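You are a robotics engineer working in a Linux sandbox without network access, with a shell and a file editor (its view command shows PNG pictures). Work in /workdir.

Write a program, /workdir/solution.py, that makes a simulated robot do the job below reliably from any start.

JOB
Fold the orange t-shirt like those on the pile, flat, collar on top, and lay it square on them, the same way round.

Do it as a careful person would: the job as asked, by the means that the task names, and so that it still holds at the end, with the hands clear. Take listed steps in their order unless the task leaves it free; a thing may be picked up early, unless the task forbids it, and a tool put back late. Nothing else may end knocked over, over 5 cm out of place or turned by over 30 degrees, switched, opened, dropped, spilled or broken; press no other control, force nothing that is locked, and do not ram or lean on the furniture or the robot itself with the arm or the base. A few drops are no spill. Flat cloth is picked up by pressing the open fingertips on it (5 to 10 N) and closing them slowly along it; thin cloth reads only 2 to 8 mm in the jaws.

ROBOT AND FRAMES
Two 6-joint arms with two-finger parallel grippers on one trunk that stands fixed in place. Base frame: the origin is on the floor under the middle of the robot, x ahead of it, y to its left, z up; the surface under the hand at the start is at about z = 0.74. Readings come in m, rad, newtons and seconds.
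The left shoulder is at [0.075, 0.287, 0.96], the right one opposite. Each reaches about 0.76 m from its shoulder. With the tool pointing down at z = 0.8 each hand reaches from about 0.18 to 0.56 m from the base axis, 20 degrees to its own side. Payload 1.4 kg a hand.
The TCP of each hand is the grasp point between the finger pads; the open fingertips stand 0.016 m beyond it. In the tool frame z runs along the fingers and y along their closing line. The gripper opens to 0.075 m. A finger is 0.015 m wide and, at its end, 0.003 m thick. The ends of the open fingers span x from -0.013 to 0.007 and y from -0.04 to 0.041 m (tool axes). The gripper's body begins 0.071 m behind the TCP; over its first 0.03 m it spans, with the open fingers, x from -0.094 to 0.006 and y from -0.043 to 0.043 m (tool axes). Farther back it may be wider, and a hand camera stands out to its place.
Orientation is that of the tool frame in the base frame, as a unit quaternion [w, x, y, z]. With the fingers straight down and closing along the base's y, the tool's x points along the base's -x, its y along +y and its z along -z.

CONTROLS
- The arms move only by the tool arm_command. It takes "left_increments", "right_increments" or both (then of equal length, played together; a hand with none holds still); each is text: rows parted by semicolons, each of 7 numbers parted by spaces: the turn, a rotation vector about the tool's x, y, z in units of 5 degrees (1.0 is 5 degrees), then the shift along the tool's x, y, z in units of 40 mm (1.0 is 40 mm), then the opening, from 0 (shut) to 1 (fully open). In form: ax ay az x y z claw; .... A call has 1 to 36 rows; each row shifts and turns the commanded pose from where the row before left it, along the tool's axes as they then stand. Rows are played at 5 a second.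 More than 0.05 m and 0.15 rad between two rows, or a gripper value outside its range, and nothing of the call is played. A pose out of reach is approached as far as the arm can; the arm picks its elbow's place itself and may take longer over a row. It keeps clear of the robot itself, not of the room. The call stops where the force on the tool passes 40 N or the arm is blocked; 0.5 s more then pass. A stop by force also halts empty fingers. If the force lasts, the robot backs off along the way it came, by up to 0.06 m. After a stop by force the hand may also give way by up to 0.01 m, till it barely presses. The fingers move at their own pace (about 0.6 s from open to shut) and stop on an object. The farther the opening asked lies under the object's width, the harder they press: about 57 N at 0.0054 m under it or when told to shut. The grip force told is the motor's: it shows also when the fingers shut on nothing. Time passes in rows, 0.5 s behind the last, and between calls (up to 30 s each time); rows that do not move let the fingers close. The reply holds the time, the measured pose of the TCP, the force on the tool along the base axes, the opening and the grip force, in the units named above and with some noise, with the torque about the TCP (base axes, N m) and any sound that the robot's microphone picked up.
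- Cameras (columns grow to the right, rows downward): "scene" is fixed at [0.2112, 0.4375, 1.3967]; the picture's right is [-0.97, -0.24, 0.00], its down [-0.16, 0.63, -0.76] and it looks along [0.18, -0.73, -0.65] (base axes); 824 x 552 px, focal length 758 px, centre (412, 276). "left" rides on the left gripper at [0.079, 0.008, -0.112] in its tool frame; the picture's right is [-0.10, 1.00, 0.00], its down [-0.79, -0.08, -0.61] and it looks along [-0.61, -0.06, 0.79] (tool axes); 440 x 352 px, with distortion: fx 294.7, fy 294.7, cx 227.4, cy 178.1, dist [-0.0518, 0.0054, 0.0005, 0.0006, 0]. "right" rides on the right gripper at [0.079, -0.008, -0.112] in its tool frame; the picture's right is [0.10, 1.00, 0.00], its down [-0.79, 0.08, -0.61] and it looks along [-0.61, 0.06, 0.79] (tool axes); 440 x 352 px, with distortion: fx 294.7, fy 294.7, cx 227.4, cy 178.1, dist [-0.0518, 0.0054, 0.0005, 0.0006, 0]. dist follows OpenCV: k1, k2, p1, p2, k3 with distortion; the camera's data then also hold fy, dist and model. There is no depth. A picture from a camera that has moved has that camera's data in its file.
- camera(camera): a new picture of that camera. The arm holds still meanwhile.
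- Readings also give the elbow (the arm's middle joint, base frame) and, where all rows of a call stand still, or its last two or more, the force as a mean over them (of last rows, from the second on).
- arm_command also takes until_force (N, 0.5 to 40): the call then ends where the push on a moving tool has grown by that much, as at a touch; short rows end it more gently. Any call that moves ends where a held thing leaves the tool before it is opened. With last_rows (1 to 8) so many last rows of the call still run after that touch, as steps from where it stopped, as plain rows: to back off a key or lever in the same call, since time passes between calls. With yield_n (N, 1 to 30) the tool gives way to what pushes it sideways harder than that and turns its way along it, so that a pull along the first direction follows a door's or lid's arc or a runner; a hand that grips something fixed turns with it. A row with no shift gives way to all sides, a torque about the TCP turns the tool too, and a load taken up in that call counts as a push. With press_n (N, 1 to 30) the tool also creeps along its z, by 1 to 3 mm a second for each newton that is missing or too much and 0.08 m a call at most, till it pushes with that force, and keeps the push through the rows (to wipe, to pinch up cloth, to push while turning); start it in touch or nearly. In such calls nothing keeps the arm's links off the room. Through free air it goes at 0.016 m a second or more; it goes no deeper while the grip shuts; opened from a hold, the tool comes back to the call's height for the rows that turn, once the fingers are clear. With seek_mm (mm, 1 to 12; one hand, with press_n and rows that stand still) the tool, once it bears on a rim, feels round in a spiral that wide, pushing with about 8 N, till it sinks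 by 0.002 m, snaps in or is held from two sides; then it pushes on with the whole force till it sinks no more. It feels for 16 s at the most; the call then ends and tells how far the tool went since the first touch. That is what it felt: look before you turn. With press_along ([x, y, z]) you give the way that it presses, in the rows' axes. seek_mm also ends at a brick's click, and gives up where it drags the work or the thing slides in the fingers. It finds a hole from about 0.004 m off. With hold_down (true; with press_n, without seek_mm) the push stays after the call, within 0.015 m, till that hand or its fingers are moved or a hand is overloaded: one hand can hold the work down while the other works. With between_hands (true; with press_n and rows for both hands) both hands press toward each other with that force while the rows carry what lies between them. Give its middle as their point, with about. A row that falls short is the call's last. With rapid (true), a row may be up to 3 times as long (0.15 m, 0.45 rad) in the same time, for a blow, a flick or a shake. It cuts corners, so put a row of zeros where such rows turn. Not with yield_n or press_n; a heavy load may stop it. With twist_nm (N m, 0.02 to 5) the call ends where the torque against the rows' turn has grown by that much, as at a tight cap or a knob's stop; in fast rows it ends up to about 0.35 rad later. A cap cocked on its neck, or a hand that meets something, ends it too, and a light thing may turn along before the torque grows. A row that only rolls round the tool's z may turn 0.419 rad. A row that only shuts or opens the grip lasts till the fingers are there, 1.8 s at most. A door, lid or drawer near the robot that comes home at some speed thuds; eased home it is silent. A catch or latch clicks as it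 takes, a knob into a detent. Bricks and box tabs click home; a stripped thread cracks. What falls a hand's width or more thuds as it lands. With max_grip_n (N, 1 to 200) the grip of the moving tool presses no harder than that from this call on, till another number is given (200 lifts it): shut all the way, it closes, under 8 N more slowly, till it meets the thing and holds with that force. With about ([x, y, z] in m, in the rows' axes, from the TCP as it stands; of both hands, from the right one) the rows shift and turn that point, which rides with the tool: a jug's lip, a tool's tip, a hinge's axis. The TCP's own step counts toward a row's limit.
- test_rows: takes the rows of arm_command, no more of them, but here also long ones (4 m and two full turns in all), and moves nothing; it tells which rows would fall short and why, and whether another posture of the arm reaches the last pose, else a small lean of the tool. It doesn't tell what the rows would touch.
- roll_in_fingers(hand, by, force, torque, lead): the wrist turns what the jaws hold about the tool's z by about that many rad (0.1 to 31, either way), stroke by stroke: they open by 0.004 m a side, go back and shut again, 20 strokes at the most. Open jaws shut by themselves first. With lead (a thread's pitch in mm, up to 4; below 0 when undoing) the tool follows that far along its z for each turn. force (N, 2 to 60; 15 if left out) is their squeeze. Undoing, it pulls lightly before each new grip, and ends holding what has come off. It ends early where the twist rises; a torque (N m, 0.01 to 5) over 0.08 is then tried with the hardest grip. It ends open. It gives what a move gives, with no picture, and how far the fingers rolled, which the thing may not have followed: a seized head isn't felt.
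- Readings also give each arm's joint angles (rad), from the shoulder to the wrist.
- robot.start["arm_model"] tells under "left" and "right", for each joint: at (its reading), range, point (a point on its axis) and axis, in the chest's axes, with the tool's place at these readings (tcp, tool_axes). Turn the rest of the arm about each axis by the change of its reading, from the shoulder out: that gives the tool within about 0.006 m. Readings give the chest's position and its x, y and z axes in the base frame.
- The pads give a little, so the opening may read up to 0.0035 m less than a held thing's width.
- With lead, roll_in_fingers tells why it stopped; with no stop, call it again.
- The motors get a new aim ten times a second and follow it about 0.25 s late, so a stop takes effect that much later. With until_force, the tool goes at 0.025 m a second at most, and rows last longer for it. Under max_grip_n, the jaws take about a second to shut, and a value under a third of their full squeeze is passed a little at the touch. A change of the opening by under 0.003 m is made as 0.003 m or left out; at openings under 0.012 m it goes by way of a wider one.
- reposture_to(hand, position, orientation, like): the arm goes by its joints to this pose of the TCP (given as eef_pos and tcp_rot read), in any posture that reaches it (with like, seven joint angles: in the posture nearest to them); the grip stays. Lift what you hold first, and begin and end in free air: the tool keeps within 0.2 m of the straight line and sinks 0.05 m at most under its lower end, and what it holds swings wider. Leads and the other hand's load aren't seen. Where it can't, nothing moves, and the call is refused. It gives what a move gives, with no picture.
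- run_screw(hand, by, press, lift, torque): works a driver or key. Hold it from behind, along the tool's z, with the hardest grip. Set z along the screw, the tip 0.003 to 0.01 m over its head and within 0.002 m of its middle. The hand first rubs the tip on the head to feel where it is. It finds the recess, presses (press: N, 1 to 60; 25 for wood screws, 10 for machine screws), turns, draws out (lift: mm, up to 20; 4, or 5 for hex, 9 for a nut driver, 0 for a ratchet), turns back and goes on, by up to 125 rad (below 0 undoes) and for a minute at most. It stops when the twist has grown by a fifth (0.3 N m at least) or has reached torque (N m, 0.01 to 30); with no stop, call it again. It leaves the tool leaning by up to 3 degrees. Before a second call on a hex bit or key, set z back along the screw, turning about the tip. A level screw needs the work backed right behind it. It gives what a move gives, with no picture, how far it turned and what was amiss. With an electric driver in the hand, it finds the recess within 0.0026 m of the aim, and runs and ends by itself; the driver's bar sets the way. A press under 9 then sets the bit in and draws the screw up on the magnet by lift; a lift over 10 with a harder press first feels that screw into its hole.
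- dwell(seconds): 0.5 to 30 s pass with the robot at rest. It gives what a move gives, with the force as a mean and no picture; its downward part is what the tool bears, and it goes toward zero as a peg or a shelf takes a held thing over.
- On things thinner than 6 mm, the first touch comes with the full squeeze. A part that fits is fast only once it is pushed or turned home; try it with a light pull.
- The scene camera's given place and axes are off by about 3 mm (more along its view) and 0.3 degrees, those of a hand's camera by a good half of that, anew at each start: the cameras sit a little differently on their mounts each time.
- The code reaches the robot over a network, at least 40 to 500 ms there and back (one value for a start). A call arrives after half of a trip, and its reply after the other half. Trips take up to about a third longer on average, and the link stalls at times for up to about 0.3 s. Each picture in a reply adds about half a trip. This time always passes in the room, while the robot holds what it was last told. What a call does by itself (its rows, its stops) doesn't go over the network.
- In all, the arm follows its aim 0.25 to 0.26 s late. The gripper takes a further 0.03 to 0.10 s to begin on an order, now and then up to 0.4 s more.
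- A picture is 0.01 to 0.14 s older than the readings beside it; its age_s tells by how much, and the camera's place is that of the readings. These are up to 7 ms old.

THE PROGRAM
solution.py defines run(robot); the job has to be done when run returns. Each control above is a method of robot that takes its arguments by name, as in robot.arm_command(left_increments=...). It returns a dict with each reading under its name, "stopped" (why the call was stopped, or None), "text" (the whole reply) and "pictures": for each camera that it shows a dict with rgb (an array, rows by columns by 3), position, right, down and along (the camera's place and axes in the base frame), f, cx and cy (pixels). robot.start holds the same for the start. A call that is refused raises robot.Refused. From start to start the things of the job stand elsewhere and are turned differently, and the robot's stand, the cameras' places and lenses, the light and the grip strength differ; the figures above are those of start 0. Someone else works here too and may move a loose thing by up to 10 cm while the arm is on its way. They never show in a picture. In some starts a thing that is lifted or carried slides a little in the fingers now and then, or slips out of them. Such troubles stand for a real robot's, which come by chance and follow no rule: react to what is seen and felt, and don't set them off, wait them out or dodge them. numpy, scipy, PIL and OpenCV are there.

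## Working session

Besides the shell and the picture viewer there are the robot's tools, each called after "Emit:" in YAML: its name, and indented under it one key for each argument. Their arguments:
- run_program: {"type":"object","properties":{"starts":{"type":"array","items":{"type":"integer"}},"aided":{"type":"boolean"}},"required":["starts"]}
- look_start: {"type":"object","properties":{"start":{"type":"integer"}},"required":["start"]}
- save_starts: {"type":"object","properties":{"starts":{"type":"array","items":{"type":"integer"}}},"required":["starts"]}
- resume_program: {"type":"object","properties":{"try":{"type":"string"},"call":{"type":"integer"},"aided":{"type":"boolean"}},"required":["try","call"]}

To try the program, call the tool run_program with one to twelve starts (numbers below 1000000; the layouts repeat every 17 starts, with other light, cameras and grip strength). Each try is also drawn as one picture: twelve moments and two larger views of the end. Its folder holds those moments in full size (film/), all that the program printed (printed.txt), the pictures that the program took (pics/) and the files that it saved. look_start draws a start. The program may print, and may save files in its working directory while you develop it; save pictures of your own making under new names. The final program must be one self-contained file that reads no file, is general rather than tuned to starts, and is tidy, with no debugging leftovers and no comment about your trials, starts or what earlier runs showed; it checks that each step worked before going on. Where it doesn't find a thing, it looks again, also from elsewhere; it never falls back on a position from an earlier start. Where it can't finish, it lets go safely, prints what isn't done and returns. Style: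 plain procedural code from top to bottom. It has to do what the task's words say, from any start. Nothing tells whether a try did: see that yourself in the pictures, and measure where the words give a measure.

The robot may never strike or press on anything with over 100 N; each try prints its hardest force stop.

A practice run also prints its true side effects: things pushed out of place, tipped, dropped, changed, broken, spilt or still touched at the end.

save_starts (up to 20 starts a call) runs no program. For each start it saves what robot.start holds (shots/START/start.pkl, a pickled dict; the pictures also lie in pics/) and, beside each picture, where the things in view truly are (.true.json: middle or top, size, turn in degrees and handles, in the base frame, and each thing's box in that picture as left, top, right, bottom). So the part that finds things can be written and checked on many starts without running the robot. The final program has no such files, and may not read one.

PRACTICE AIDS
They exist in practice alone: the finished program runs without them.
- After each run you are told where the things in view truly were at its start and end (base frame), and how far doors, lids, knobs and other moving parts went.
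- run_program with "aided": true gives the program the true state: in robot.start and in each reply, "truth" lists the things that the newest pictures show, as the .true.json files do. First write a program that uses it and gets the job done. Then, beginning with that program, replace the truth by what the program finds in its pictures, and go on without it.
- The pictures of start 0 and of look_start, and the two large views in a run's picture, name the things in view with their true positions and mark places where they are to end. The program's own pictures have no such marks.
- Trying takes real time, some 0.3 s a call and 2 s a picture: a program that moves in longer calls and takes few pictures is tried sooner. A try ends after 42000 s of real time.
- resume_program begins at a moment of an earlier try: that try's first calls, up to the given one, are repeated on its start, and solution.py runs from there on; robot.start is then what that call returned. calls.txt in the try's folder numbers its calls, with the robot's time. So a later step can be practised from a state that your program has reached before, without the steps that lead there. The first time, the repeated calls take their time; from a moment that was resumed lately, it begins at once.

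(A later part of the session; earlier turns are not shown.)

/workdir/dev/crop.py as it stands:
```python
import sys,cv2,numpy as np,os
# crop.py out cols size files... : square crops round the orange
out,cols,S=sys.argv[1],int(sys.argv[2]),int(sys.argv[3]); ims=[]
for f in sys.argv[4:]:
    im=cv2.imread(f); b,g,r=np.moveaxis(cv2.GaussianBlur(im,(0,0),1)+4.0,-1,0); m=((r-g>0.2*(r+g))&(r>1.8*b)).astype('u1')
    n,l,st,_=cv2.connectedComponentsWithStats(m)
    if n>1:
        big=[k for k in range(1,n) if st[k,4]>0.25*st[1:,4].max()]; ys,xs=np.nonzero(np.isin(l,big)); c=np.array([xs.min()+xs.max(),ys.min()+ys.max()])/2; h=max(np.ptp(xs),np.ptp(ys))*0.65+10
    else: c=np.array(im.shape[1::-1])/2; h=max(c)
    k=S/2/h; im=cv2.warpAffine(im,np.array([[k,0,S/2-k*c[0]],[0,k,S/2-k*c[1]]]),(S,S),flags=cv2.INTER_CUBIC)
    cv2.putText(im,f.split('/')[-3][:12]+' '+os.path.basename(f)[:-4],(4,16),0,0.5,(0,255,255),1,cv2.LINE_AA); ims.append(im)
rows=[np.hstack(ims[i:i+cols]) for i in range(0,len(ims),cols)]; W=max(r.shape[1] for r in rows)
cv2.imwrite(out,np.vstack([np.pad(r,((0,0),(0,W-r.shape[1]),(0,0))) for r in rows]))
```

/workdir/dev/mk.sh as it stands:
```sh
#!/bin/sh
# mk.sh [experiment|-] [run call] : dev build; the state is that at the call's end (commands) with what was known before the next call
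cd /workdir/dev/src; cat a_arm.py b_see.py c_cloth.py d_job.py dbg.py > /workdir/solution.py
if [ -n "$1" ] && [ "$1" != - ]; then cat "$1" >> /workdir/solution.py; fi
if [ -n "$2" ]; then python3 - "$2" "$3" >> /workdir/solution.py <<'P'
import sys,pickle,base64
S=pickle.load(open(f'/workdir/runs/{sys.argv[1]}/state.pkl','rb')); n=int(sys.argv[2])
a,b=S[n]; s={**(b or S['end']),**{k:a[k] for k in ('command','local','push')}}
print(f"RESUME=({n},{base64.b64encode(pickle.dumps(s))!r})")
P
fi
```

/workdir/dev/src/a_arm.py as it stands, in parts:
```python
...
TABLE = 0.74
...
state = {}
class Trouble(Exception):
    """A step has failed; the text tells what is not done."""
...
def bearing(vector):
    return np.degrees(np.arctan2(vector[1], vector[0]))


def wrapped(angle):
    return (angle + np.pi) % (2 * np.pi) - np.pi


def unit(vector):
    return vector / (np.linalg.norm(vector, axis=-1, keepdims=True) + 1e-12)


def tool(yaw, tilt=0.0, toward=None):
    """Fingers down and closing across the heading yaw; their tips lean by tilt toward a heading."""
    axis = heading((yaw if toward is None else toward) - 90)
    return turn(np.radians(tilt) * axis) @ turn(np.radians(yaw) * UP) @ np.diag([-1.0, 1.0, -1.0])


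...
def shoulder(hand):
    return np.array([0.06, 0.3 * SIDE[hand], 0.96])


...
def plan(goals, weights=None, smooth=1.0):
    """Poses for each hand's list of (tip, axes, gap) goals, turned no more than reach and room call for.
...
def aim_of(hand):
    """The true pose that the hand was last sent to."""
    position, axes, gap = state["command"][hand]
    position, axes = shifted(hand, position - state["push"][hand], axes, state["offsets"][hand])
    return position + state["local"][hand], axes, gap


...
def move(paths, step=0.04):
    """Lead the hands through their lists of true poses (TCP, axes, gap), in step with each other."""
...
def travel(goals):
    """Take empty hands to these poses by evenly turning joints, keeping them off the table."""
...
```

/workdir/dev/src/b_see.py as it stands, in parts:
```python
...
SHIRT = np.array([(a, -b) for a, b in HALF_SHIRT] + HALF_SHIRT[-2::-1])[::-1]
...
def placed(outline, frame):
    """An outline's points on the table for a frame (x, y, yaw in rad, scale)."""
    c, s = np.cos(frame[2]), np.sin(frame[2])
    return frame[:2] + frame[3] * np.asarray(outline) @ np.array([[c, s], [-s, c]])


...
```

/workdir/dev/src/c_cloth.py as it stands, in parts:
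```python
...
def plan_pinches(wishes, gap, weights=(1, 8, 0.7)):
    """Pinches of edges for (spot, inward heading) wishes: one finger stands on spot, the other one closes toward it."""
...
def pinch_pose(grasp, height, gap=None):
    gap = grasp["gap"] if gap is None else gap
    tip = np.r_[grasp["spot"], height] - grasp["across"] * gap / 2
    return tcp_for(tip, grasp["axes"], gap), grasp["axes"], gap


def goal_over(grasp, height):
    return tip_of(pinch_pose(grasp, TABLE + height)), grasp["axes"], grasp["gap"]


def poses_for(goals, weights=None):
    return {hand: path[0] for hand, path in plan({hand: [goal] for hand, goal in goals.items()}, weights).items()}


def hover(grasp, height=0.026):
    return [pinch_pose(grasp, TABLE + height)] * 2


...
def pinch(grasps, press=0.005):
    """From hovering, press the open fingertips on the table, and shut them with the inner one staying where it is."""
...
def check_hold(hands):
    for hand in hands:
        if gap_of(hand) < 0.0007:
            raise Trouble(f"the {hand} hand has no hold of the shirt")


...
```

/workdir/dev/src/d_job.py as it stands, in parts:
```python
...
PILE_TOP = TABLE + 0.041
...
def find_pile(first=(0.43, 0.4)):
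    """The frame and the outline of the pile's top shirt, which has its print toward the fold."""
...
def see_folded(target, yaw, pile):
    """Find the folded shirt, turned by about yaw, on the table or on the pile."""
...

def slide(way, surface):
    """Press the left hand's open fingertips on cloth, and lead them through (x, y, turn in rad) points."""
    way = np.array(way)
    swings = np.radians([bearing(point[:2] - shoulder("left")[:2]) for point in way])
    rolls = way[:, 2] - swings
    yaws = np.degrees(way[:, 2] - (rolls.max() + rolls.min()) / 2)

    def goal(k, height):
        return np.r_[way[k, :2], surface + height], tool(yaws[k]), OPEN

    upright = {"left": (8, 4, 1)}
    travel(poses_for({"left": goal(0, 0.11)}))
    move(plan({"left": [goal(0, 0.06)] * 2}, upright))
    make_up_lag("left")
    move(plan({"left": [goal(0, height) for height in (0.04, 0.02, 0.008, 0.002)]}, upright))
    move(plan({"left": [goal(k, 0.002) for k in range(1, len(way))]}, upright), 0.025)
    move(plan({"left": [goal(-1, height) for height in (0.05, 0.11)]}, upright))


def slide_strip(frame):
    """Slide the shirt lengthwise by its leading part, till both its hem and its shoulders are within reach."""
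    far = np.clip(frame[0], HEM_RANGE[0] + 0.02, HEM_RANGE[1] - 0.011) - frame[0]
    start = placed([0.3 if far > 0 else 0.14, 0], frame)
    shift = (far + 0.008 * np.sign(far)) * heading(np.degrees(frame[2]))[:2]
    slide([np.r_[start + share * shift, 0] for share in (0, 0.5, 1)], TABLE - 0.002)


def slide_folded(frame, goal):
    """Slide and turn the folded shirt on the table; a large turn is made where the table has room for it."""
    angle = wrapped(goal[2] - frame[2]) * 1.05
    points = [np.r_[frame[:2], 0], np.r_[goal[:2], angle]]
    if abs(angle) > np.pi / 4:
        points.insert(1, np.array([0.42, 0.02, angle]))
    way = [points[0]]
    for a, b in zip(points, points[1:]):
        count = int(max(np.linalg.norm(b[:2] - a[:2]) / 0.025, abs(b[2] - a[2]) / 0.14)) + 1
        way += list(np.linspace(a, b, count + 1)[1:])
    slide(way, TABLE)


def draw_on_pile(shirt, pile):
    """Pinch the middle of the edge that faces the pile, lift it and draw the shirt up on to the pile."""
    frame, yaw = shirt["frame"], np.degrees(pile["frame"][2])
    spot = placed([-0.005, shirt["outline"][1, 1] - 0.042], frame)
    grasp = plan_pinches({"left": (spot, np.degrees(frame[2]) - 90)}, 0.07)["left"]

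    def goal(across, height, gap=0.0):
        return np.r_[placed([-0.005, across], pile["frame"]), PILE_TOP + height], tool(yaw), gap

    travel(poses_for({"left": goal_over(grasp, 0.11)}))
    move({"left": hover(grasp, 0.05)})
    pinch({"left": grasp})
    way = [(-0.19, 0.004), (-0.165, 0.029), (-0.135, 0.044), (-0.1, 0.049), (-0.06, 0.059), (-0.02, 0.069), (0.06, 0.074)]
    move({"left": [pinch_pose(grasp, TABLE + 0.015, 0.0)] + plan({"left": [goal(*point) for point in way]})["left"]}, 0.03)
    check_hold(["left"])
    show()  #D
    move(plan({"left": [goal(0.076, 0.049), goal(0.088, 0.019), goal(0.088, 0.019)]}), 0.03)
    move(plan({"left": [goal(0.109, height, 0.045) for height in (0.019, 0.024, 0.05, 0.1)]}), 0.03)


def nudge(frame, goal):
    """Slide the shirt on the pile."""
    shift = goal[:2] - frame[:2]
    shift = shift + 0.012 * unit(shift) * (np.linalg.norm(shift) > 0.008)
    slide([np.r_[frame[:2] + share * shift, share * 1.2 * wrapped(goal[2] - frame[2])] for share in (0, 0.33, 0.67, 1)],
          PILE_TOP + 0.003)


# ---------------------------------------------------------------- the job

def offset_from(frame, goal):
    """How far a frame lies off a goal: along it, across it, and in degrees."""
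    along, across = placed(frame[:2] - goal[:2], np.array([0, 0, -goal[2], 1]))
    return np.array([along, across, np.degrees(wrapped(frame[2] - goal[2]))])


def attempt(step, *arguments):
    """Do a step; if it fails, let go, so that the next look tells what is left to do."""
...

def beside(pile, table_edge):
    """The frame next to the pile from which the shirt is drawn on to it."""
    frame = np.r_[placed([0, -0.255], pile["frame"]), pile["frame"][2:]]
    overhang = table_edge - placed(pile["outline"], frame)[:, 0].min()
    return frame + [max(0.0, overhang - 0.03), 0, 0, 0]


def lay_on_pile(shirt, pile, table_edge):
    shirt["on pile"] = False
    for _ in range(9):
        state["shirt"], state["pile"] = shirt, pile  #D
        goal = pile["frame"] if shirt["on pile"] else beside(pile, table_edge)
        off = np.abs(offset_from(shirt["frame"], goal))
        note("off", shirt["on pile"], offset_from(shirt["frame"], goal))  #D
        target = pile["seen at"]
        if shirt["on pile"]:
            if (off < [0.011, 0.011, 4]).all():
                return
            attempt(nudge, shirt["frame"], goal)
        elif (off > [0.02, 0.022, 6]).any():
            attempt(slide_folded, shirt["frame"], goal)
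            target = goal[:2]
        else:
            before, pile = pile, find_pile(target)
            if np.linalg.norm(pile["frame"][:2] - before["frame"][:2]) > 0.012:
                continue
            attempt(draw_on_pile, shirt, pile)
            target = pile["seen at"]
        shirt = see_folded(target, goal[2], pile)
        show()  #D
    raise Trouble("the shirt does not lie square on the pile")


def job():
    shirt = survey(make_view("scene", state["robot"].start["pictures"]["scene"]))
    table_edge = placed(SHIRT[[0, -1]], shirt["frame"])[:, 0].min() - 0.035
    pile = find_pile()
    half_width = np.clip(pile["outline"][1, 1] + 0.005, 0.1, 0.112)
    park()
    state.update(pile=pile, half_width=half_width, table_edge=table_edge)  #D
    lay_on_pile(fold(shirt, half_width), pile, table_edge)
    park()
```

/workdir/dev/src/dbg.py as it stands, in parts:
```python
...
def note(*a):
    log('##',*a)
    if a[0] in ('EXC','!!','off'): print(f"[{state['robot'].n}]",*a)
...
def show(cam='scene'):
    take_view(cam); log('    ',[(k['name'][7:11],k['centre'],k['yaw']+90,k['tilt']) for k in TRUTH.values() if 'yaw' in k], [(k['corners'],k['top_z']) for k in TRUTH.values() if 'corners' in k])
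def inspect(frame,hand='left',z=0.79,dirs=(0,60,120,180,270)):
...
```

View /tmp/m.png

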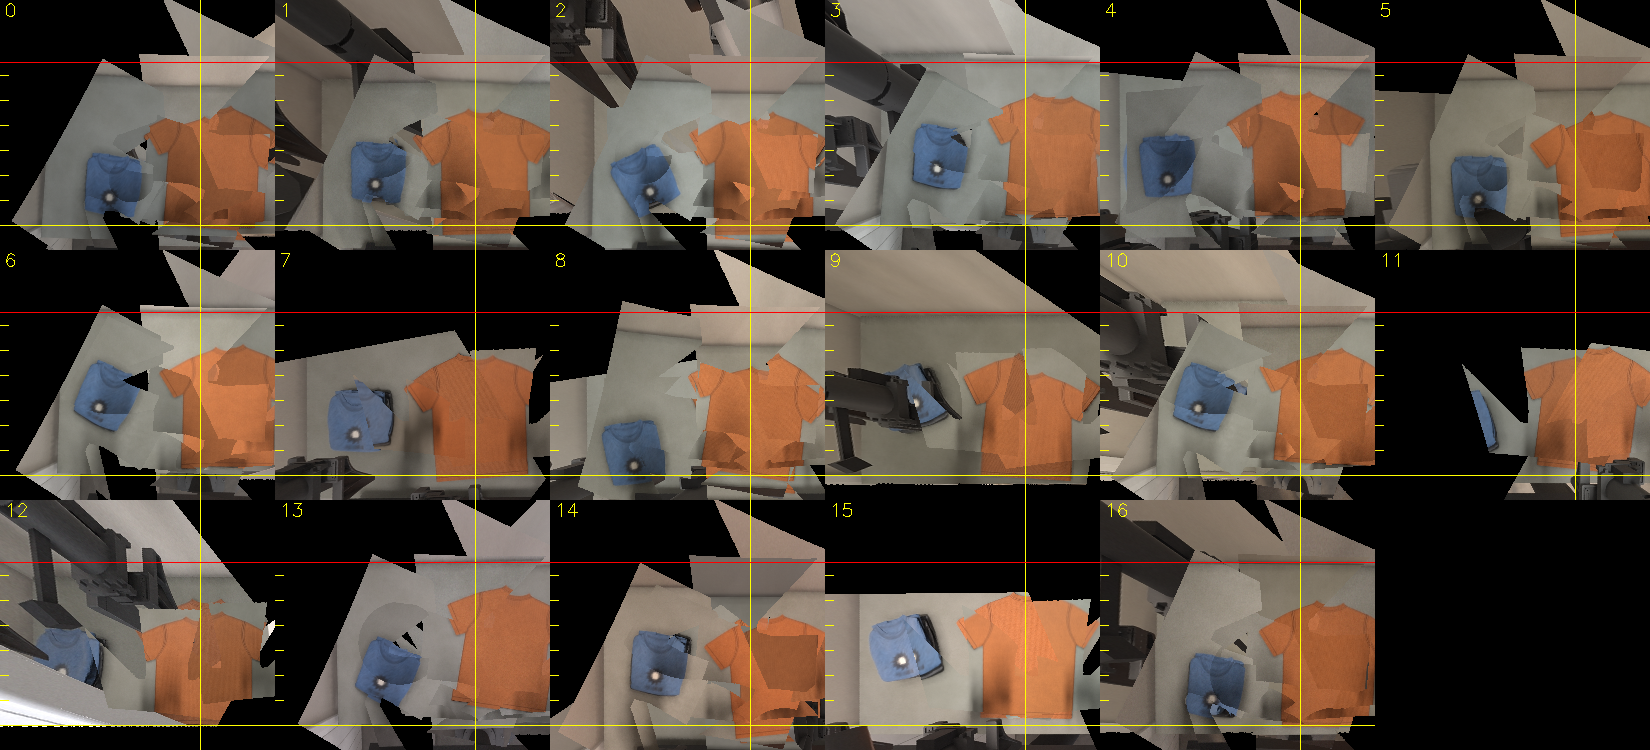

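```bash
cd /workdir/runs; for r in 015 018 026; do echo == $r; cut -c1-260 ${r}_start15/printed.txt | tail -32; done; grep -n "nudge" -A1 031_start14/log.txt | cut -c1-200; grep "## off" 031_start14/log.txt
```

```text
== 015
[72] travel t=127.3 w=2 n=6 l tip=[0.527 0.449 0.854] err=[ 0. -2.  2.] F=[-5. -1. -1.] gap=0.075 gf=0
[73]  t=128.9 w=2 n=3 l tip=[0.523 0.451 0.805] err=[-4. -1.  3.] F=[-2. -2.  2.] gap=0.075 gf=0
[74]  t=130.3 w=3 n=3 l tip=[0.526 0.452 0.777] err=[-4. -1.  7.] F=[1. 0. 7.] gap=0.075 gf=0
[75] show camera {'camera': 'scene'} w=4
     [('blue', [0.515, 0.451, 0.769], 18.0, 0), ('grey', [0.517, 0.458, 0.75], 16.0, 0)] [([[0.329, -0.099, 0.762], [0.545, -0.101, 0.748], [0.55, 0.099, 0.744], [0.329, 0.105, 0.762]], 0.782)]
[76]  camera {'camera': 'left'} w=5
[77]  t=132.7 w=7 n=4 l tip=[0.505 0.398 0.775] err=[3. 7. 6.] F=[ 3.  4. 12.] gap=0.0747 gf=0
[78] show camera {'camera': 'scene'} w=8
     [('blue', [0.496, 0.407, 0.768], 13.0, 0), ('grey', [0.499, 0.415, 0.75], 11.0, 0)] [([[0.329, -0.099, 0.762], [0.545, -0.101, 0.748], [0.55, 0.099, 0.744], [0.329, 0.105, 0.762]], 0.782)]
[79]  t=135.5 w=11 n=8 l tip=[0.438 0.253 0.775] err=[3. 6. 6.] F=[3. 4. 9.] gap=0.0745 gf=0
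[80] show camera {'camera': 'scene'} w=12
     [('blue', [0.432, 0.27, 0.768], -1.0, 0), ('grey', [0.432, 0.271, 0.75], -2.0, 0)] [([[0.329, -0.099, 0.762], [0.545, -0.101, 0.748], [0.55, 0.099, 0.744], [0.329, 0.105, 0.762]], 0.782)]
[81]  t=137.2 w=13 n=3 l tip=[0.439 0.247 0.851] err=[ 5.  1. -4.] F=[ 0. -1. -1.] gap=0.075 gf=0
[82] show camera {'camera': 'scene'} w=14
     [('blue', [0.431, 0.269, 0.771], -1.0, 0), ('grey', [0.432, 0.27, 0.75], -2.0, 0)] [([[0.329, -0.099, 0.762], [0.545, -0.101, 0.748], [0.55, 0.099, 0.744], [0.329, 0.105, 0.762]], 0.782)]
== 018
[91] travel t=167.9 w=414 n=23 l tip=[0.524 0.454 0.902] err=[-2.  1.  1.] F=[-2. -1. -1.] gap=0.0745 gf=0
[92]  t=169.3 w=415 n=3 l tip=[0.523 0.452 0.841] err=[-3. -1.  1.] F=[-4. -2. -0.] gap=0.0745 gf=0
[93]  t=170.8 w=424 n=3 l tip=[0.522 0.449 0.786] err=[-8. -4. 11.] F=[-1.  1. 15.] gap=0.0745 gf=0
[94] show camera {'camera': 'scene'} w=429
     [('blue', [0.515, 0.451, 0.771], 18.0, 0), ('grey', [0.517, 0.458, 0.75], 16.0, 0)] [([[0.446, 0.323, 0.804], [0.651, 0.39, 0.784], [0.642, 0.511, 0.796], [0.423, 0.518, 0.801]], 0.822)]
[95]  camera {'camera': 'left'} w=436
[96]  t=173.2 w=467 n=4 l tip=[0.512 0.429 0.785] err=[11. 12. 11.] F=[ 3.  5. 21.] gap=0.0747 gf=0
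[97] show camera {'camera': 'scene'} w=472
     [('blue', [0.515, 0.451, 0.771], 18.0, 0), ('grey', [0.517, 0.458, 0.75], 16.0, 0)] [([[0.428, 0.327, 0.801], [0.638, 0.367, 0.789], [0.583, 0.537, 0.786], [0.434, 0.53, 0.794]], 0.821)]
[98]  t=176.1 w=520 n=8 l tip=[0.457 0.348 0.776] err=[22. 19.  7.] F=[ 5.  3. 13.] gap=0.075 gf=2
[99] show camera {'camera': 'scene'} w=524
     [('blue', [0.515, 0.451, 0.771], 18.0, 0), ('grey', [0.517, 0.458, 0.75], 16.0, 0)] [([[0.507, 0.236, 0.746], [0.625, 0.373, 0.791], [0.488, 0.498, 0.814], [0.347, 0.358, 0.769]], 0.824)]
[100]  camera {'camera': 'left'} w=531
[101]  t=178.5 w=552 n=4 l tip=[0.437 0.33  0.874] err=[ 4.  1. -4.] F=[ 0.  1. -1.] gap=0.0745 gf=0
[102] show camera {'camera': 'scene'} w=553
     [('blue', [0.515, 0.45, 0.771], 18.0, 0), ('grey', [0.517, 0.458, 0.75], 16.0, 0)] [([[0.506, 0.234, 0.745], [0.624, 0.371, 0.791], [0.487, 0.497, 0.813], [0.343, 0.361, 0.763]], 0.823)]
== 026
[109] travel t=183.5 w=310 n=16 l tip=[0.522 0.448 0.89 ] err=[-1.  3. -2.] F=[-0. -0.  0.] gap=0.075 gf=0
[110]  t=184.9 w=311 n=3 l tip=[0.521 0.447 0.84 ] err=[-2.  1. -1.] F=[-1. -0.  0.] gap=0.075 gf=0
[111]  t=186.4 w=321 n=4 l tip=[0.519 0.444 0.788] err=[-6.  0.  4.] F=[0. 1. 9.] gap=0.075 gf=0
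[112]  t=187.8 w=348 n=3 l tip=[0.511 0.458 0.787] err=[ -1. -18.   6.] F=[-2. -6. 10.] gap=0.0745 gf=0
[113]  t=189.3 w=367 n=3 l tip=[0.515 0.477 0.864] err=[ 3.  0. -8.] F=[ 2. -0. -1.] gap=0.075 gf=0
[114] show camera {'camera': 'scene'} w=372
     [('grey', [0.517, 0.458, 0.75], 16.0, 0)] [([[0.456, 0.287, 0.779], [0.659, 0.367, 0.8], [0.577, 0.564, 0.793], [0.39, 0.475, 0.792]], 0.826)]
[115] travel<look_at t=193.5 w=377 n=15 l tip=[0.47  0.415 1.08 ] err=[ 1.  1. -8.] F=[ 2. -1.  1.] gap=0.075 gf=0
[116] look_at camera {'camera': 'left'} w=377
[117] show camera {'camera': 'scene'} w=378
     [('blue', [0.515, 0.452, 0.771], 18.0, 0), ('grey', [0.517, 0.458, 0.75], 16.0, 0)] [([[0.456, 0.287, 0.779], [0.659, 0.367, 0.8], [0.577, 0.564, 0.793], [0.39, 0.475, 0.792]], 0.826)]
[118] travel t=198.1 w=381 n=15 l tip=[0.446 0.365 0.861] err=[-4.  3.  1.] F=[-0. -0.  1.] gap=0.075 gf=0
[119]  t=200.5 w=399 n=8 l tip=[0.456 0.361 0.854] err=[ 2.  2. -5.] F=[-0.  0. -2.] gap=0.075 gf=0
[120] show camera {'camera': 'scene'} w=403
     [('blue', [0.515, 0.452, 0.771], 18.0, 0), ('grey', [0.517, 0.458, 0.75], 16.0, 0)] [([[0.453, 0.29, 0.768], [0.66, 0.366, 0.798], [0.576, 0.564, 0.794], [0.388, 0.473, 0.793]], 0.826)]
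[121] travel t=202.4 w=404 n=3 l tip=[0.412 0.479 0.855] err=[-0. -0. -4.] F=[3. 2. 0.] gap=0.075 gf=0
[122]  t=204.8 w=420 n=8 l tip=[0.415 0.483 0.857] err=[ 3.  4. -7.] F=[ 1. -0. -1.] gap=0.075 gf=0
[123] show camera {'camera': 'scene'} w=421
     [('blue', [0.515, 0.452, 0.771], 18.0, 0), ('grey', [0.517, 0.458, 0.75], 16.0, 0)] [([[0.453, 0.29, 0.767], [0.66, 0.366, 0.798], [0.576, 0.564, 0.794], [0.388, 0.473, 0.793]], 0.824)]
[124] travel<look_at t=209.1 w=423 n=15 l tip=[0.473 0.415 1.08 ] err=[ 3.  1. -7.] F=[ 0.  1. -1.] gap=0.075 gf=0
[125] look_at camera {'camera': 'left'} w=424
[126] show camera {'camera': 'scene'} w=425
     [('blue', [0.515, 0.452, 0.771], 18.0, 0), ('grey', [0.517, 0.458, 0.75], 16.0, 0)] [([[0.453, 0.29, 0.767], [0.66, 0.366, 0.798], [0.576, 0.564, 0.794], [0.388, 0.473, 0.793]], 0.824)]
197:[117] travel<slide<nudge t=264.3 w=1741 n=16 l tip=[0.477 0.366 0.889] err=[ 0.  4. -8.] F=[-4. -1. -0.] gap=0.075 gf=0
198:[118] slide<nudge<attempt t=265.8 w=1742 n=3 l tip=[0.476 0.365 0.84 ] err=[-1.  2. -6.] F=[-2. -0. -1.] gap=0.075 gf=0
199:[119] slide<nudge<attempt t=267.5 w=1750 n=4 l tip=[0.474 0.363 0.789] err=[-3.  2. -5.] F=[-1.  1.  3.] gap=0.075 gf=0
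200:[120] slide<nudge<attempt t=269.1 w=1773 n=3 l tip=[0.462 0.348 0.787] err=[ 9.  6. -7.] F=[4. 2. 5.] gap=0.075 gf=0
201:[121] slide<nudge<attempt t=270.8 w=1793 n=4 l tip=[0.457 0.347 0.889] err=[  4.   4. -14.] F=[ 1.  0. -1.] gap=0.075 gf=0
202-[122] travel<look_at<see_folded t=274.8 w=1796 n=15 l tip=[0.419 0.36  1.079] err=[ -0.   2. -11.] F=[ 2. -1.  2.] gap=0.075 gf=0
## off False [  -0.099   -0.102 -173.049]
## off False [-0.015 -0.015 -1.043]
## off True [0.012 0.013 1.973]
## off True [0.009 0.007 0.927]
```

```bash
cd /workdir/dev; cp -r src old/src_031; python3 - <<'P'
s=open('src/d_job.py').read()
a=s.index('def draw_on_pile'); b=s.index('# ---------------------------------------------------------------- the job')
s=s[:a]+'''def draw_on_pile(shirt, pile):
    """Pinch the middle of the fold, lift it over the pile's side and draw the shirt up on to the pile.

    The fold is the only edge that is stiff enough to stay clear of the pile.
    """
    frame = shirt["frame"]
    spot = placed([shirt["outline"][0, 0] + 0.045, 0], frame)
    grasp = plan_pinches({"left": (spot, np.degrees(frame[2]))}, 0.07)["left"]
    far = np.linalg.norm(pile["frame"][:2] - spot)
    onward = (pile["frame"][:2] - spot) / far

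    def goal(along, height, gap=0.0):
        return np.r_[pile["frame"][:2] + along * onward, TABLE + height], tool(bearing(onward) - 90), gap

    travel(poses_for({"left": goal_over(grasp, 0.11)}))
    move({"left": hover(grasp, 0.055)})
    pinch({"left": grasp})
    way = [(0.003 - far, 0.04), (0.015 - far, 0.075), (0.045 - far, 0.105), (-0.05, 0.115), (0.05, 0.115)]
    move({"left": [pinch_pose(grasp, TABLE + 0.015, 0.0)]})  #D
    for point in way: move(plan({"left": [goal(*point)]}), 0.03); show()  #D
    check_hold(["left"])
    move(plan({"left": [goal(0.075, 0.09), goal(0.09, 0.06), goal(0.09, 0.06)]}), 0.03)
    move(plan({"left": [goal(0.111, height, 0.045) for height in (0.06, 0.065, 0.09, 0.14)]}), 0.03)


def nudge(frame, goal):
    """Slide and turn the shirt on the pile."""
    shift, angle = goal[:2] - frame[:2], wrapped(goal[2] - frame[2])
    shift = shift + 0.012 * unit(shift) * (np.linalg.norm(shift) > 0.008)
    angle = 1.03 * angle + np.clip(0.2 * angle, -0.05, 0.05)
    slide([np.r_[frame[:2] + share * shift, share * angle] for share in np.linspace(0, 1, max(4, int(abs(angle) / 0.14) + 2))],
          PILE_TOP + 0.003, frame[2])


'''+s[b:]
s=s.replace('''def slide(way, surface):
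    """Press the left hand's open fingertips on cloth, and lead them through (x, y, turn in rad) points."""
    way = np.array(way)
    swings = np.radians([bearing(point[:2] - shoulder("left")[:2]) for point in way])
    rolls = way[:, 2] - swings
    yaws = np.degrees(way[:, 2] - (rolls.max() + rolls.min()) / 2)
''','''def slide(way, surface, lengthwise):
    """Press the left hand's open fingertips on the shirt, and lead them through (x, y, turn in rad) points.

    As far as the wrist allows, the fingertips stand side by side across the shirt, clear of its collar.
    """
    way = np.array(way)
    rolls = way[:, 2] - np.radians([bearing(point[:2] - shoulder("left")[:2]) for point in way])
    easiest, slack = -(rolls.max() + rolls.min()) / 2, max(0.0, 1.7 - np.ptp(rolls) / 2)
    yaws = np.degrees(way[:, 2] + easiest + np.clip(wrapped(2 * (lengthwise - easiest)) / 2, -slack, slack))
''')
s=s.replace('for share in (0, 0.5, 1)], TABLE - 0.002)','for share in (0, 0.5, 1)], TABLE - 0.002, frame[2])').replace('    slide(way, TABLE)\n','    slide(way, TABLE, frame[2])\n')
a=s.index('def beside'); b=s.index('def job():')
s=s[:a]+'''def beside(pile):
    """The frame next to the pile, the fold toward it, from which the shirt is drawn on to it."""
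    return np.array([pile["frame"][0], placed(pile["outline"], pile["frame"])[:, 1].min() - 0.195, -np.pi / 2, 1])


def lay_on_pile(shirt, pile):
    shirt["on pile"] = False
    for _ in range(9):
        state["shirt"], state["pile"] = shirt, pile  #D
        goal = pile["frame"] if shirt["on pile"] else beside(pile)
        off = np.abs(offset_from(shirt["frame"], goal))
        note("off", shirt["on pile"], offset_from(shirt["frame"], goal))  #D
        target = pile["seen at"]
        if shirt["on pile"]:
            if (off < [0.011, 0.011, 4]).all():
                return
            attempt(nudge, shirt["frame"], goal)
        elif (off > [0.03, 0.035, 10]).any():
            attempt(slide_folded, shirt["frame"], goal)
            target = goal[:2]
        else:
            before, pile = pile, find_pile(target)
            if np.linalg.norm(pile["frame"][:2] - before["frame"][:2]) > 0.012:
                continue
            attempt(draw_on_pile, shirt, pile)
            target = pile["seen at"]
        shirt = see_folded(target, goal[2], pile)
        show()  #D
    raise Trouble("the shirt does not lie square on the pile")


'''+s[b:]
s=s.replace('''    table_edge = placed(SHIRT[[0, -1]], shirt["frame"])[:, 0].min() - 0.035\n''','').replace(', table_edge=table_edge','').replace(', pile, table_edge)',', pile)')
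open('src/d_job.py','w').write(s)
P
cat > src/x16.py <<'P'
def job():
    pile=state['pile']; p,R,_=aim_of('left')
    move({'left':[(p+[0,0.021,z],R,0.045) for z in (0.015,0.02,0.05,0.1)]},0.03)
    s=see_folded(state['shirt']['frame'][:2],state['shirt']['frame'][2],pile); lay_on_pile(s,pile)
    inspect(pile['frame'],dirs=(60,180,270))
P
./mk.sh x16.py 031_start14 109
```

```text
(no output)
```

Emit:
resume_program:
  try: "031_start14"
  call: 109
  aided: true

```text
start 14: the program ran to its end; ended at 411 s after 89 calls; force stops 0; side effects: none; picture: runs/035_start14/film.png
truly, at the start (base frame, m): orange t-shirt middle [0.443, -0.125, 0.742], its own corners (two of the hem, then the upper outer ends) [[0.194, -0.322, 0.742], [0.173, 0.043, 0.743], [0.554, 0.157, 0.743], [0.585, -0.391, 0.743]], the middle of its top edge [0.667, -0.112, 0.742], 100% lying open; folded blue t-shirt middle [0.461, 0.351, 0.771], turned -99.0 degrees; folded grey t-shirt middle [0.462, 0.345, 0.75], turned -100.0 degrees
truly, at the end (base frame, m): orange t-shirt middle [0.464, 0.351, 0.794], its own corners (two of the hem, then the upper outer ends) [[0.506, 0.23, 0.792], [0.432, 0.24, 0.78], [0.5, 0.318, 0.8], [0.451, 0.362, 0.788]], the middle of its top edge [0.47, 0.252, 0.801], 26% lying open; folded blue t-shirt middle [0.461, 0.352, 0.771], turned -99.0 degrees; folded grey t-shirt middle [0.462, 0.345, 0.75], turned -100.0 degrees
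[112] off False [-0.044 -0.059 80.708]
[120] off False [0.007 0.003 3.09 ]
[142] off True [  0.003  -0.    -82.322]
[150] off True [ 0.003 -0.005 16.667]
[158] off True [ 0.003 -0.004 16.535]
[166] off True [ 0.002 -0.003 16.534]
[174] off True [ 0.002 -0.003 16.653]
[182] off True [ 0.002 -0.002 16.166]
[190] off True [ 0.002 -0.002 15.466]
[198] EXC Trouble('the shirt does not lie square on the pile') ['job:1091', 'lay_on_pile:1013']
```

```bash
cd /workdir/dev; sed -n 1,200p ../runs/035_start14/log.txt | grep -v "^     \[" | sed -n 10,75p | cut -c1-190; python3 crop.py /tmp/a.png 4 360 $(ls ../runs/035_start14/pics/*scene.png | tail -15 | head -9) $(ls ../runs/035_start14/pics/*left.png | tail -8 | head -3)
```

```text
[117] slide<slide_folded<attempt t=266.2 w=129 n=4 l tip=[0.472 0.043 0.849] err=[ 1. -0. -8.] F=[ 1. -0. -1.] gap=0.075 gf=0
[118] travel<look_at<see_folded t=268.5 w=130 n=7 l tip=[0.413 0.116 1.08 ] err=[ -4.   4. -10.] F=[ 2. -1.  3.] gap=0.075 gf=0
[119] look_at<see_folded<lay_on_pile camera {'camera': 'left'} w=131
## fit folded [0.475 0.027] -86.9 [-0.004  0.006 -0.001] 0.95
[120] show<lay_on_pile camera {'camera': 'scene'} w=132
## off False [0.007 0.003 3.09 ]
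[121] travel<look_at<find_pile t=271.9 w=133 n=6 l tip=[0.417 0.364 1.08 ] err=[ -2.   6. -10.] F=[ 3. -1.  1.] gap=0.075 gf=0
[122] look_at<find_pile<lay_on_pile camera {'camera': 'left'} w=134
fit folded [0.471 0.347] -9.1 [-0.009 -0.004  0.001] 0.84
fit folded [0.471 0.349] 80.0 [-0.027  0.014  0.   ] 0.77
fit folded [0.471 0.348] 170.7 [-0.009 -0.004 -0.001] 0.82
fit folded [0.471 0.348] 260.1 [-0.027  0.013 -0.001] 0.77
## pile [ 0.471  0.347 -0.159  1.   ] [0.946 0.    0.    0.   ]
   pinch left [0.471 0.097] change 0 lean -0.0 tilt 0.0
[123] travel<draw_on_pile<attempt t=276.8 w=137 n=15 l tip=[0.465 0.147 0.846] err=[ 1.  7. -5.] F=[-4.  2. -1.] gap=0.0699 gf=0
[124] draw_on_pile<attempt<lay_on_pile t=278.4 w=137 n=3 l tip=[0.464 0.143 0.793] err=[-0.  4. -4.] F=[-0.  0.  1.] gap=0.0699 gf=0
[125] pinch<draw_on_pile<attempt t=279.8 w=144 n=3 l tip=[0.461 0.139 0.743] err=[-4.  3.  1.] F=[-2.  2.  9.] gap=0.0697 gf=0
   touch left 0.7 0.004
[126] pinch<draw_on_pile<attempt t=282.5 w=175 n=9 l tip=[0.462 0.111 0.743] err=[-5.  9.  5.] F=[-2.  5. 15.] gap=0.0062 gf=28
[127] draw_on_pile<attempt<lay_on_pile t=283.6 w=188 n=1 l tip=[0.465 0.109 0.75 ] err=[-2.  4. -7.] F=[ 4. -1. -0.] gap=0.0062 gf=28
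[128] draw_on_pile<attempt<lay_on_pile t=284.7 w=201 n=1 l tip=[0.469 0.108 0.774] err=[ 2. -0. -9.] F=[ 2. -1. -0.] gap=0.0062 gf=28
[129] show<draw_on_pile<attempt camera {'camera': 'scene'} w=206
[130] draw_on_pile<attempt<lay_on_pile t=286.7 w=220 n=2 l tip=[0.469 0.119 0.806] err=[  2.  -0. -12.] F=[ 0. -1. -2.] gap=0.0062 gf=28
[131] show<draw_on_pile<attempt camera {'camera': 'scene'} w=224
[132] draw_on_pile<attempt<lay_on_pile t=288.6 w=238 n=2 l tip=[0.467 0.149 0.838] err=[  1.  -1. -10.] F=[ 2. -1. -1.] gap=0.0062 gf=28
[133] show<draw_on_pile<attempt camera {'camera': 'scene'} w=243
[134] draw_on_pile<attempt<lay_on_pile t=291.4 w=267 n=6 l tip=[0.465 0.302 0.847] err=[  2.  -0. -11.] F=[ 2. -0. -1.] gap=0.0062 gf=28
[135] show<draw_on_pile<attempt camera {'camera': 'scene'} w=273
[136] draw_on_pile<attempt<lay_on_pile t=293.8 w=294 n=4 l tip=[0.469 0.401 0.852] err=[ 7. -0. -6.] F=[-4. -1. -0.] gap=0.0062 gf=28
[137] show<draw_on_pile<attempt camera {'camera': 'scene'} w=298
[138] draw_on_pile<attempt<lay_on_pile t=296.3 w=319 n=5 l tip=[0.465 0.438 0.796] err=[ 3. -2. -7.] F=[ 1. -1.  0.] gap=0.0062 gf=28
[139] draw_on_pile<attempt<lay_on_pile t=298.2 w=335 n=5 l tip=[0.469 0.461 0.869] err=[  7.   1. -15.] F=[ 0. -0. -0.] gap=0.0453 gf=0
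[140] travel<look_at<see_folded t=302.1 w=338 n=15 l tip=[0.42  0.359 1.081] err=[  1.   2. -10.] F=[ 2. -0.  1.] gap=0.075 gf=0
[141] look_at<see_folded<lay_on_pile camera {'camera': 'left'} w=338
## fit folded [0.474 0.346] -91.4 [-0.01   0.001  0.   ] 0.92
[142] show<lay_on_pile camera {'camera': 'scene'} w=339
## off True [  0.003  -0.    -82.322]
[143] travel<slide<nudge t=305.2 w=340 n=5 l tip=[0.463 0.355 0.889] err=[-2.  3. -6.] F=[-4. -0. -2.] gap=0.075 gf=0
[144] slide<nudge<attempt t=306.7 w=341 n=3 l tip=[0.465 0.352 0.84 ] err=[-0.  0. -6.] F=[ 1. -0.  1.] gap=0.075 gf=0
[145] slide<nudge<attempt t=308.4 w=346 n=4 l tip=[0.463 0.353 0.788] err=[-2.  1. -6.] F=[-2. -0.  6.] gap=0.075 gf=0
[146] slide<nudge<attempt t=311.5 w=386 n=11 l tip=[0.463 0.355 0.788] err=[ 0.  4. -7.] F=[-4.  1.  2.] gap=0.075 gf=0
[147] slide<nudge<attempt t=313.3 w=405 n=4 l tip=[0.468 0.354 0.89 ] err=[  5.   2. -13.] F=[ 0.  0. -1.] gap=0.075 gf=0
[148] travel<look_at<see_folded t=317.1 w=408 n=15 l tip=[0.419 0.361 1.079] err=[  0.   3. -12.] F=[ 3. -0.  1.] gap=0.075 gf=0
[149] look_at<see_folded<lay_on_pile camera {'camera': 'left'} w=408
## fit folded [0.473 0.342] 7.6 [-0.025  0.008 -0.001] 0.73
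[150] show<lay_on_pile camera {'camera': 'scene'} w=409
## off True [ 0.003 -0.005 16.667]
[151] travel<slide<nudge t=322.2 w=411 n=15 l tip=[0.462 0.35  0.889] err=[-2.  3. -7.] F=[-4. -1. -1.] gap=0.075 gf=0
[152] slide<nudge<attempt t=323.7 w=412 n=3 l tip=[0.464 0.348 0.84 ] err=[-1.  1. -6.] F=[0. 0. 0.] gap=0.075 gf=0
[153] slide<nudge<attempt t=325.4 w=421 n=4 l tip=[0.465 0.346 0.79 ] err=[-1.  0. -5.] F=[-3. -0.  3.] gap=0.075 gf=0
[154] slide<nudge<attempt t=327.0 w=441 n=3 l tip=[0.456 0.349 0.789] err=[-7. -2. -6.] F=[ 1. -1.  5.] gap=0.075 gf=0
[155] slide<nudge<attempt t=328.7 w=458 n=4 l tip=[0.469 0.353 0.89 ] err=[  5.   1. -13.] F=[ 1.  0. -1.] gap=0.075 gf=0
[156] travel<look_at<see_folded t=332.3 w=460 n=13 l tip=[0.421 0.359 1.078] err=[  1.   1. -12.] F=[3. 0. 2.] gap=0.075 gf=0
[157] look_at<see_folded<lay_on_pile camera {'camera': 'left'} w=460
## fit folded [0.473 0.343] 7.4 [-0.025  0.011 -0.002] 0.77
[158] show<lay_on_pile camera {'camera': 'scene'} w=461
## off True [ 0.003 -0.004 16.535]
[159] travel<slide<nudge t=337.5 w=464 n=15 l tip=[0.463 0.35  0.889] err=[-1.  3. -7.] F=[-4. -0. -1.] gap=0.075 gf=0
[160] slide<nudge<attempt t=339.0 w=464 n=3 l tip=[0.467 0.349 0.841] err=[ 2.  2. -5.] F=[-1. -1.  0.] gap=0.075 gf=0
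[161] slide<nudge<attempt t=340.8 w=471 n=4 l tip=[0.461 0.346 0.788] err=[-2.  1. -6.] F=[1. 0. 5.] gap=0.075 gf=0
[162] slide<nudge<attempt t=342.4 w=493 n=3 l tip=[0.451 0.349 0.788] err=[-10.  -2.  -6.] F=[ 2. -1.  8.] gap=0.075 gf=0
[163] slide<nudge<attempt t=344.1 w=512 n=4 l tip=[0.463 0.353 0.889] err=[  3.   3. -13.] F=[-0. -0. -1.] gap=0.075 gf=0
[164] travel<look_at<see_folded t=347.8 w=514 n=13 l tip=[0.419 0.36  1.078] err=[ -0.   2. -13.] F=[ 1. -0.  1.] gap=0.075 gf=0
[165] look_at<see_folded<lay_on_pile camera {'camera': 'left'} w=514
## fit folded [0.473 0.344] 7.4 [-0.024  0.011 -0.002] 0.81
[166] show<lay_on_pile camera {'camera': 'scene'} w=516
```

View /tmp/a.png

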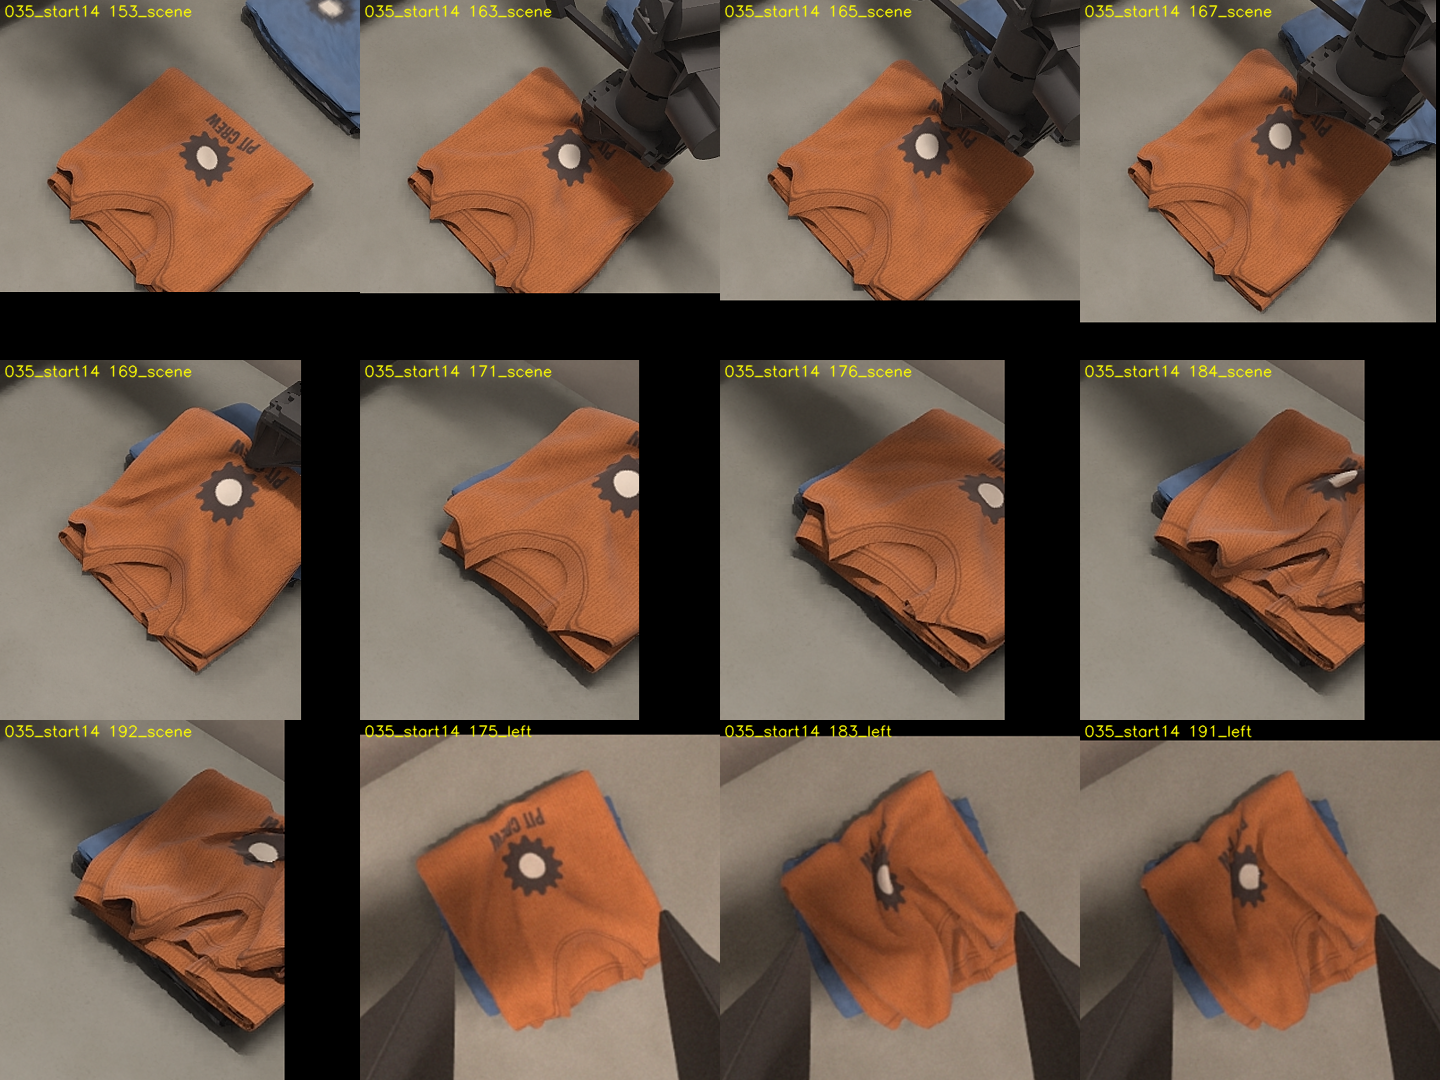

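```bash
cd /workdir/dev; python3 crop.py /tmp/a.png 4 360 $(ls ../runs/018_start15/pics/*scene.png | tail -4) $(ls ../runs/026_start15/pics/*scene.png | tail -6 | head -3) $(ls ../runs/026_start15/pics/*left.png | tail -1); grep "slide<slide_folded" ../runs/035_start14/log.txt ../runs/031_start*/log.txt | cut -c1-200 | head -30
```

```text
../runs/035_start14/log.txt:[113] travel<slide<slide_folded t=257.4 w=57 n=15 l tip=[0.405 0.087 0.847] err=[-4.  1. -5.] F=[-4.  2. -0.] gap=0.075 gf=0
../runs/035_start14/log.txt:[114] slide<slide_folded<attempt t=259.0 w=58 n=3 l tip=[0.408 0.086 0.798] err=[-2.  0. -4.] F=[0. 0. 1.] gap=0.075 gf=0
../runs/035_start14/log.txt:[115] slide<slide_folded<attempt t=260.7 w=66 n=4 l tip=[0.407 0.087 0.747] err=[-4.  1. -1.] F=[ 1. -2.  8.] gap=0.075 gf=0
../runs/035_start14/log.txt:[116] slide<slide_folded<attempt t=264.4 w=114 n=14 l tip=[0.463 0.045 0.749] err=[-8.  2. -1.] F=[-4.  1.  8.] gap=0.075 gf=0
../runs/035_start14/log.txt:[117] slide<slide_folded<attempt t=266.2 w=129 n=4 l tip=[0.472 0.043 0.849] err=[ 1. -0. -8.] F=[ 1. -0. -1.] gap=0.075 gf=0
../runs/031_start13/log.txt:[90] travel<slide<slide_folded t=174.2 w=1353 n=18 l tip=[ 0.338 -0.013  0.849] err=[ 0. -2. -1.] F=[-0.  0.  0.] gap=0.0747 gf=0
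../runs/031_start13/log.txt:[91] slide<slide_folded<attempt t=175.4 w=1354 n=3 l tip=[ 0.337 -0.011  0.8  ] err=[-1. -0.  0.] F=[0. 0. 1.] gap=0.0747 gf=0
../runs/031_start13/log.txt:[92] slide<slide_folded<attempt t=176.8 w=1364 n=4 l tip=[ 0.336 -0.008  0.746] err=[-2.  3.  5.] F=[-4.  1. 10.] gap=0.0745 gf=0
../runs/031_start13/log.txt:[93] slide<slide_folded<attempt t=182.6 w=1448 n=26 l tip=[0.339 0.117 0.746] err=[  4. -13.   5.] F=[ 3. -3. 15.] gap=0.0742 gf=0
../runs/031_start13/log.txt:[94] slide<slide_folded<attempt t=183.9 w=1460 n=4 l tip=[0.34  0.127 0.845] err=[ 5. -4. -4.] F=[ 0.  0. -1.] gap=0.0747 gf=0
../runs/031_start14/log.txt:[96] travel<slide<slide_folded t=214.6 w=1465 n=20 l tip=[0.315 0.023 0.846] err=[-2.  3. -7.] F=[-3.  1. -0.] gap=0.075 gf=0
../runs/031_start14/log.txt:[97] slide<slide_folded<attempt t=216.1 w=1466 n=3 l tip=[0.313 0.022 0.797] err=[-4.  2. -6.] F=[-0.  0.  1.] gap=0.075 gf=0
../runs/031_start14/log.txt:[98] slide<slide_folded<attempt t=217.9 w=1474 n=4 l tip=[0.315 0.022 0.749] err=[-6.  4. -2.] F=[-2.  2.  7.] gap=0.075 gf=0
../runs/031_start14/log.txt:[99] slide<slide_folded<attempt t=224.2 w=1571 n=27 l tip=[0.426 0.093 0.745] err=[-5. -8. -4.] F=[ 3. -2.  3.] gap=0.075 gf=0
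../runs/031_start14/log.txt:[100] slide<slide_folded<attempt t=225.9 w=1585 n=4 l tip=[0.433 0.099 0.845] err=[  1.  -3. -12.] F=[ 0. -0. -1.] gap=0.075 gf=0
../runs/031_start4/log.txt:[89] travel<slide<slide_folded t=178.3 w=1364 n=11 l tip=[0.352 0.006 0.856] err=[-3. -4.  4.] F=[-3.  2.  0.] gap=0.0747 gf=0
../runs/031_start4/log.txt:[90] slide<slide_folded<attempt t=179.6 w=1365 n=3 l tip=[0.353 0.007 0.806] err=[-2. -3.  4.] F=[-1. -0.  1.] gap=0.0747 gf=0
../runs/031_start4/log.txt:[91] slide<slide_folded<attempt t=181.0 w=1375 n=4 l tip=[0.354 0.011 0.747] err=[-2. -2.  7.] F=[-1.  1.  9.] gap=0.0747 gf=0
../runs/031_start4/log.txt:[92] slide<slide_folded<attempt t=188.6 w=1486 n=35 l tip=[0.457 0.275 0.745] err=[-2. -4.  5.] F=[ 1. -5. 13.] gap=0.0747 gf=0
../runs/031_start4/log.txt:[93] slide<slide_folded<attempt t=190.0 w=1501 n=4 l tip=[0.462 0.276 0.845] err=[ 3. -4. -2.] F=[ 1.  0. -2.] gap=0.0747 gf=0
../runs/031_start6/log.txt:[170] travel<slide<slide_folded t=390.2 w=1799 n=18 l tip=[ 0.347 -0.034  0.85 ] err=[ 2. -3.  1.] F=[-3.  2. -0.] gap=0.075 gf=0
../runs/031_start6/log.txt:[171] slide<slide_folded<attempt t=391.9 w=1800 n=3 l tip=[ 0.346 -0.033  0.804] err=[ 1. -3.  4.] F=[-0. -0.  0.] gap=0.075 gf=0
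../runs/031_start6/log.txt:[172] slide<slide_folded<attempt t=393.7 w=1810 n=4 l tip=[ 0.342 -0.027  0.747] err=[-1. -0.  9.] F=[-4.  2. 14.] gap=0.0747 gf=0
../runs/031_start6/log.txt:[173] slide<slide_folded<attempt t=400.0 w=1904 n=26 l tip=[0.404 0.132 0.743] err=[ -6. -17.   7.] F=[ 2. -6. 13.] gap=0.0747 gf=0
../runs/031_start6/log.txt:[174] slide<slide_folded<attempt t=401.8 w=1923 n=4 l tip=[0.416 0.143 0.841] err=[ 5. -7. -4.] F=[ 1.  0. -0.] gap=0.075 gf=0
../runs/031_start6/log.txt:[182] travel<slide<slide_folded t=420.9 w=1935 n=18 l tip=[0.403 0.13  0.851] err=[2. 0. 2.] F=[-0.  0.  2.] gap=0.075 gf=0
../runs/031_start6/log.txt:[183] slide<slide_folded<attempt t=422.4 w=1936 n=3 l tip=[0.403 0.13  0.801] err=[ 2. -0.  2.] F=[1. 0. 1.] gap=0.075 gf=0
../runs/031_start6/log.txt:[184] slide<slide_folded<attempt t=424.3 w=1944 n=4 l tip=[0.396 0.13  0.745] err=[-3.  0.  5.] F=[-1.  1. 10.] gap=0.075 gf=0
../runs/031_start6/log.txt:[185] slide<slide_folded<attempt t=426.9 w=1979 n=8 l tip=[0.322 0.299 0.742] err=[  2. -13.   3.] F=[ 2. -8. 26.] gap=0.0745 gf=0
../runs/031_start6/log.txt:[186] slide<slide_folded<attempt t=428.7 w=1995 n=4 l tip=[0.326 0.306 0.844] err=[ 6. -6. -4.] F=[ 0. -1. -0.] gap=0.075 gf=0
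```

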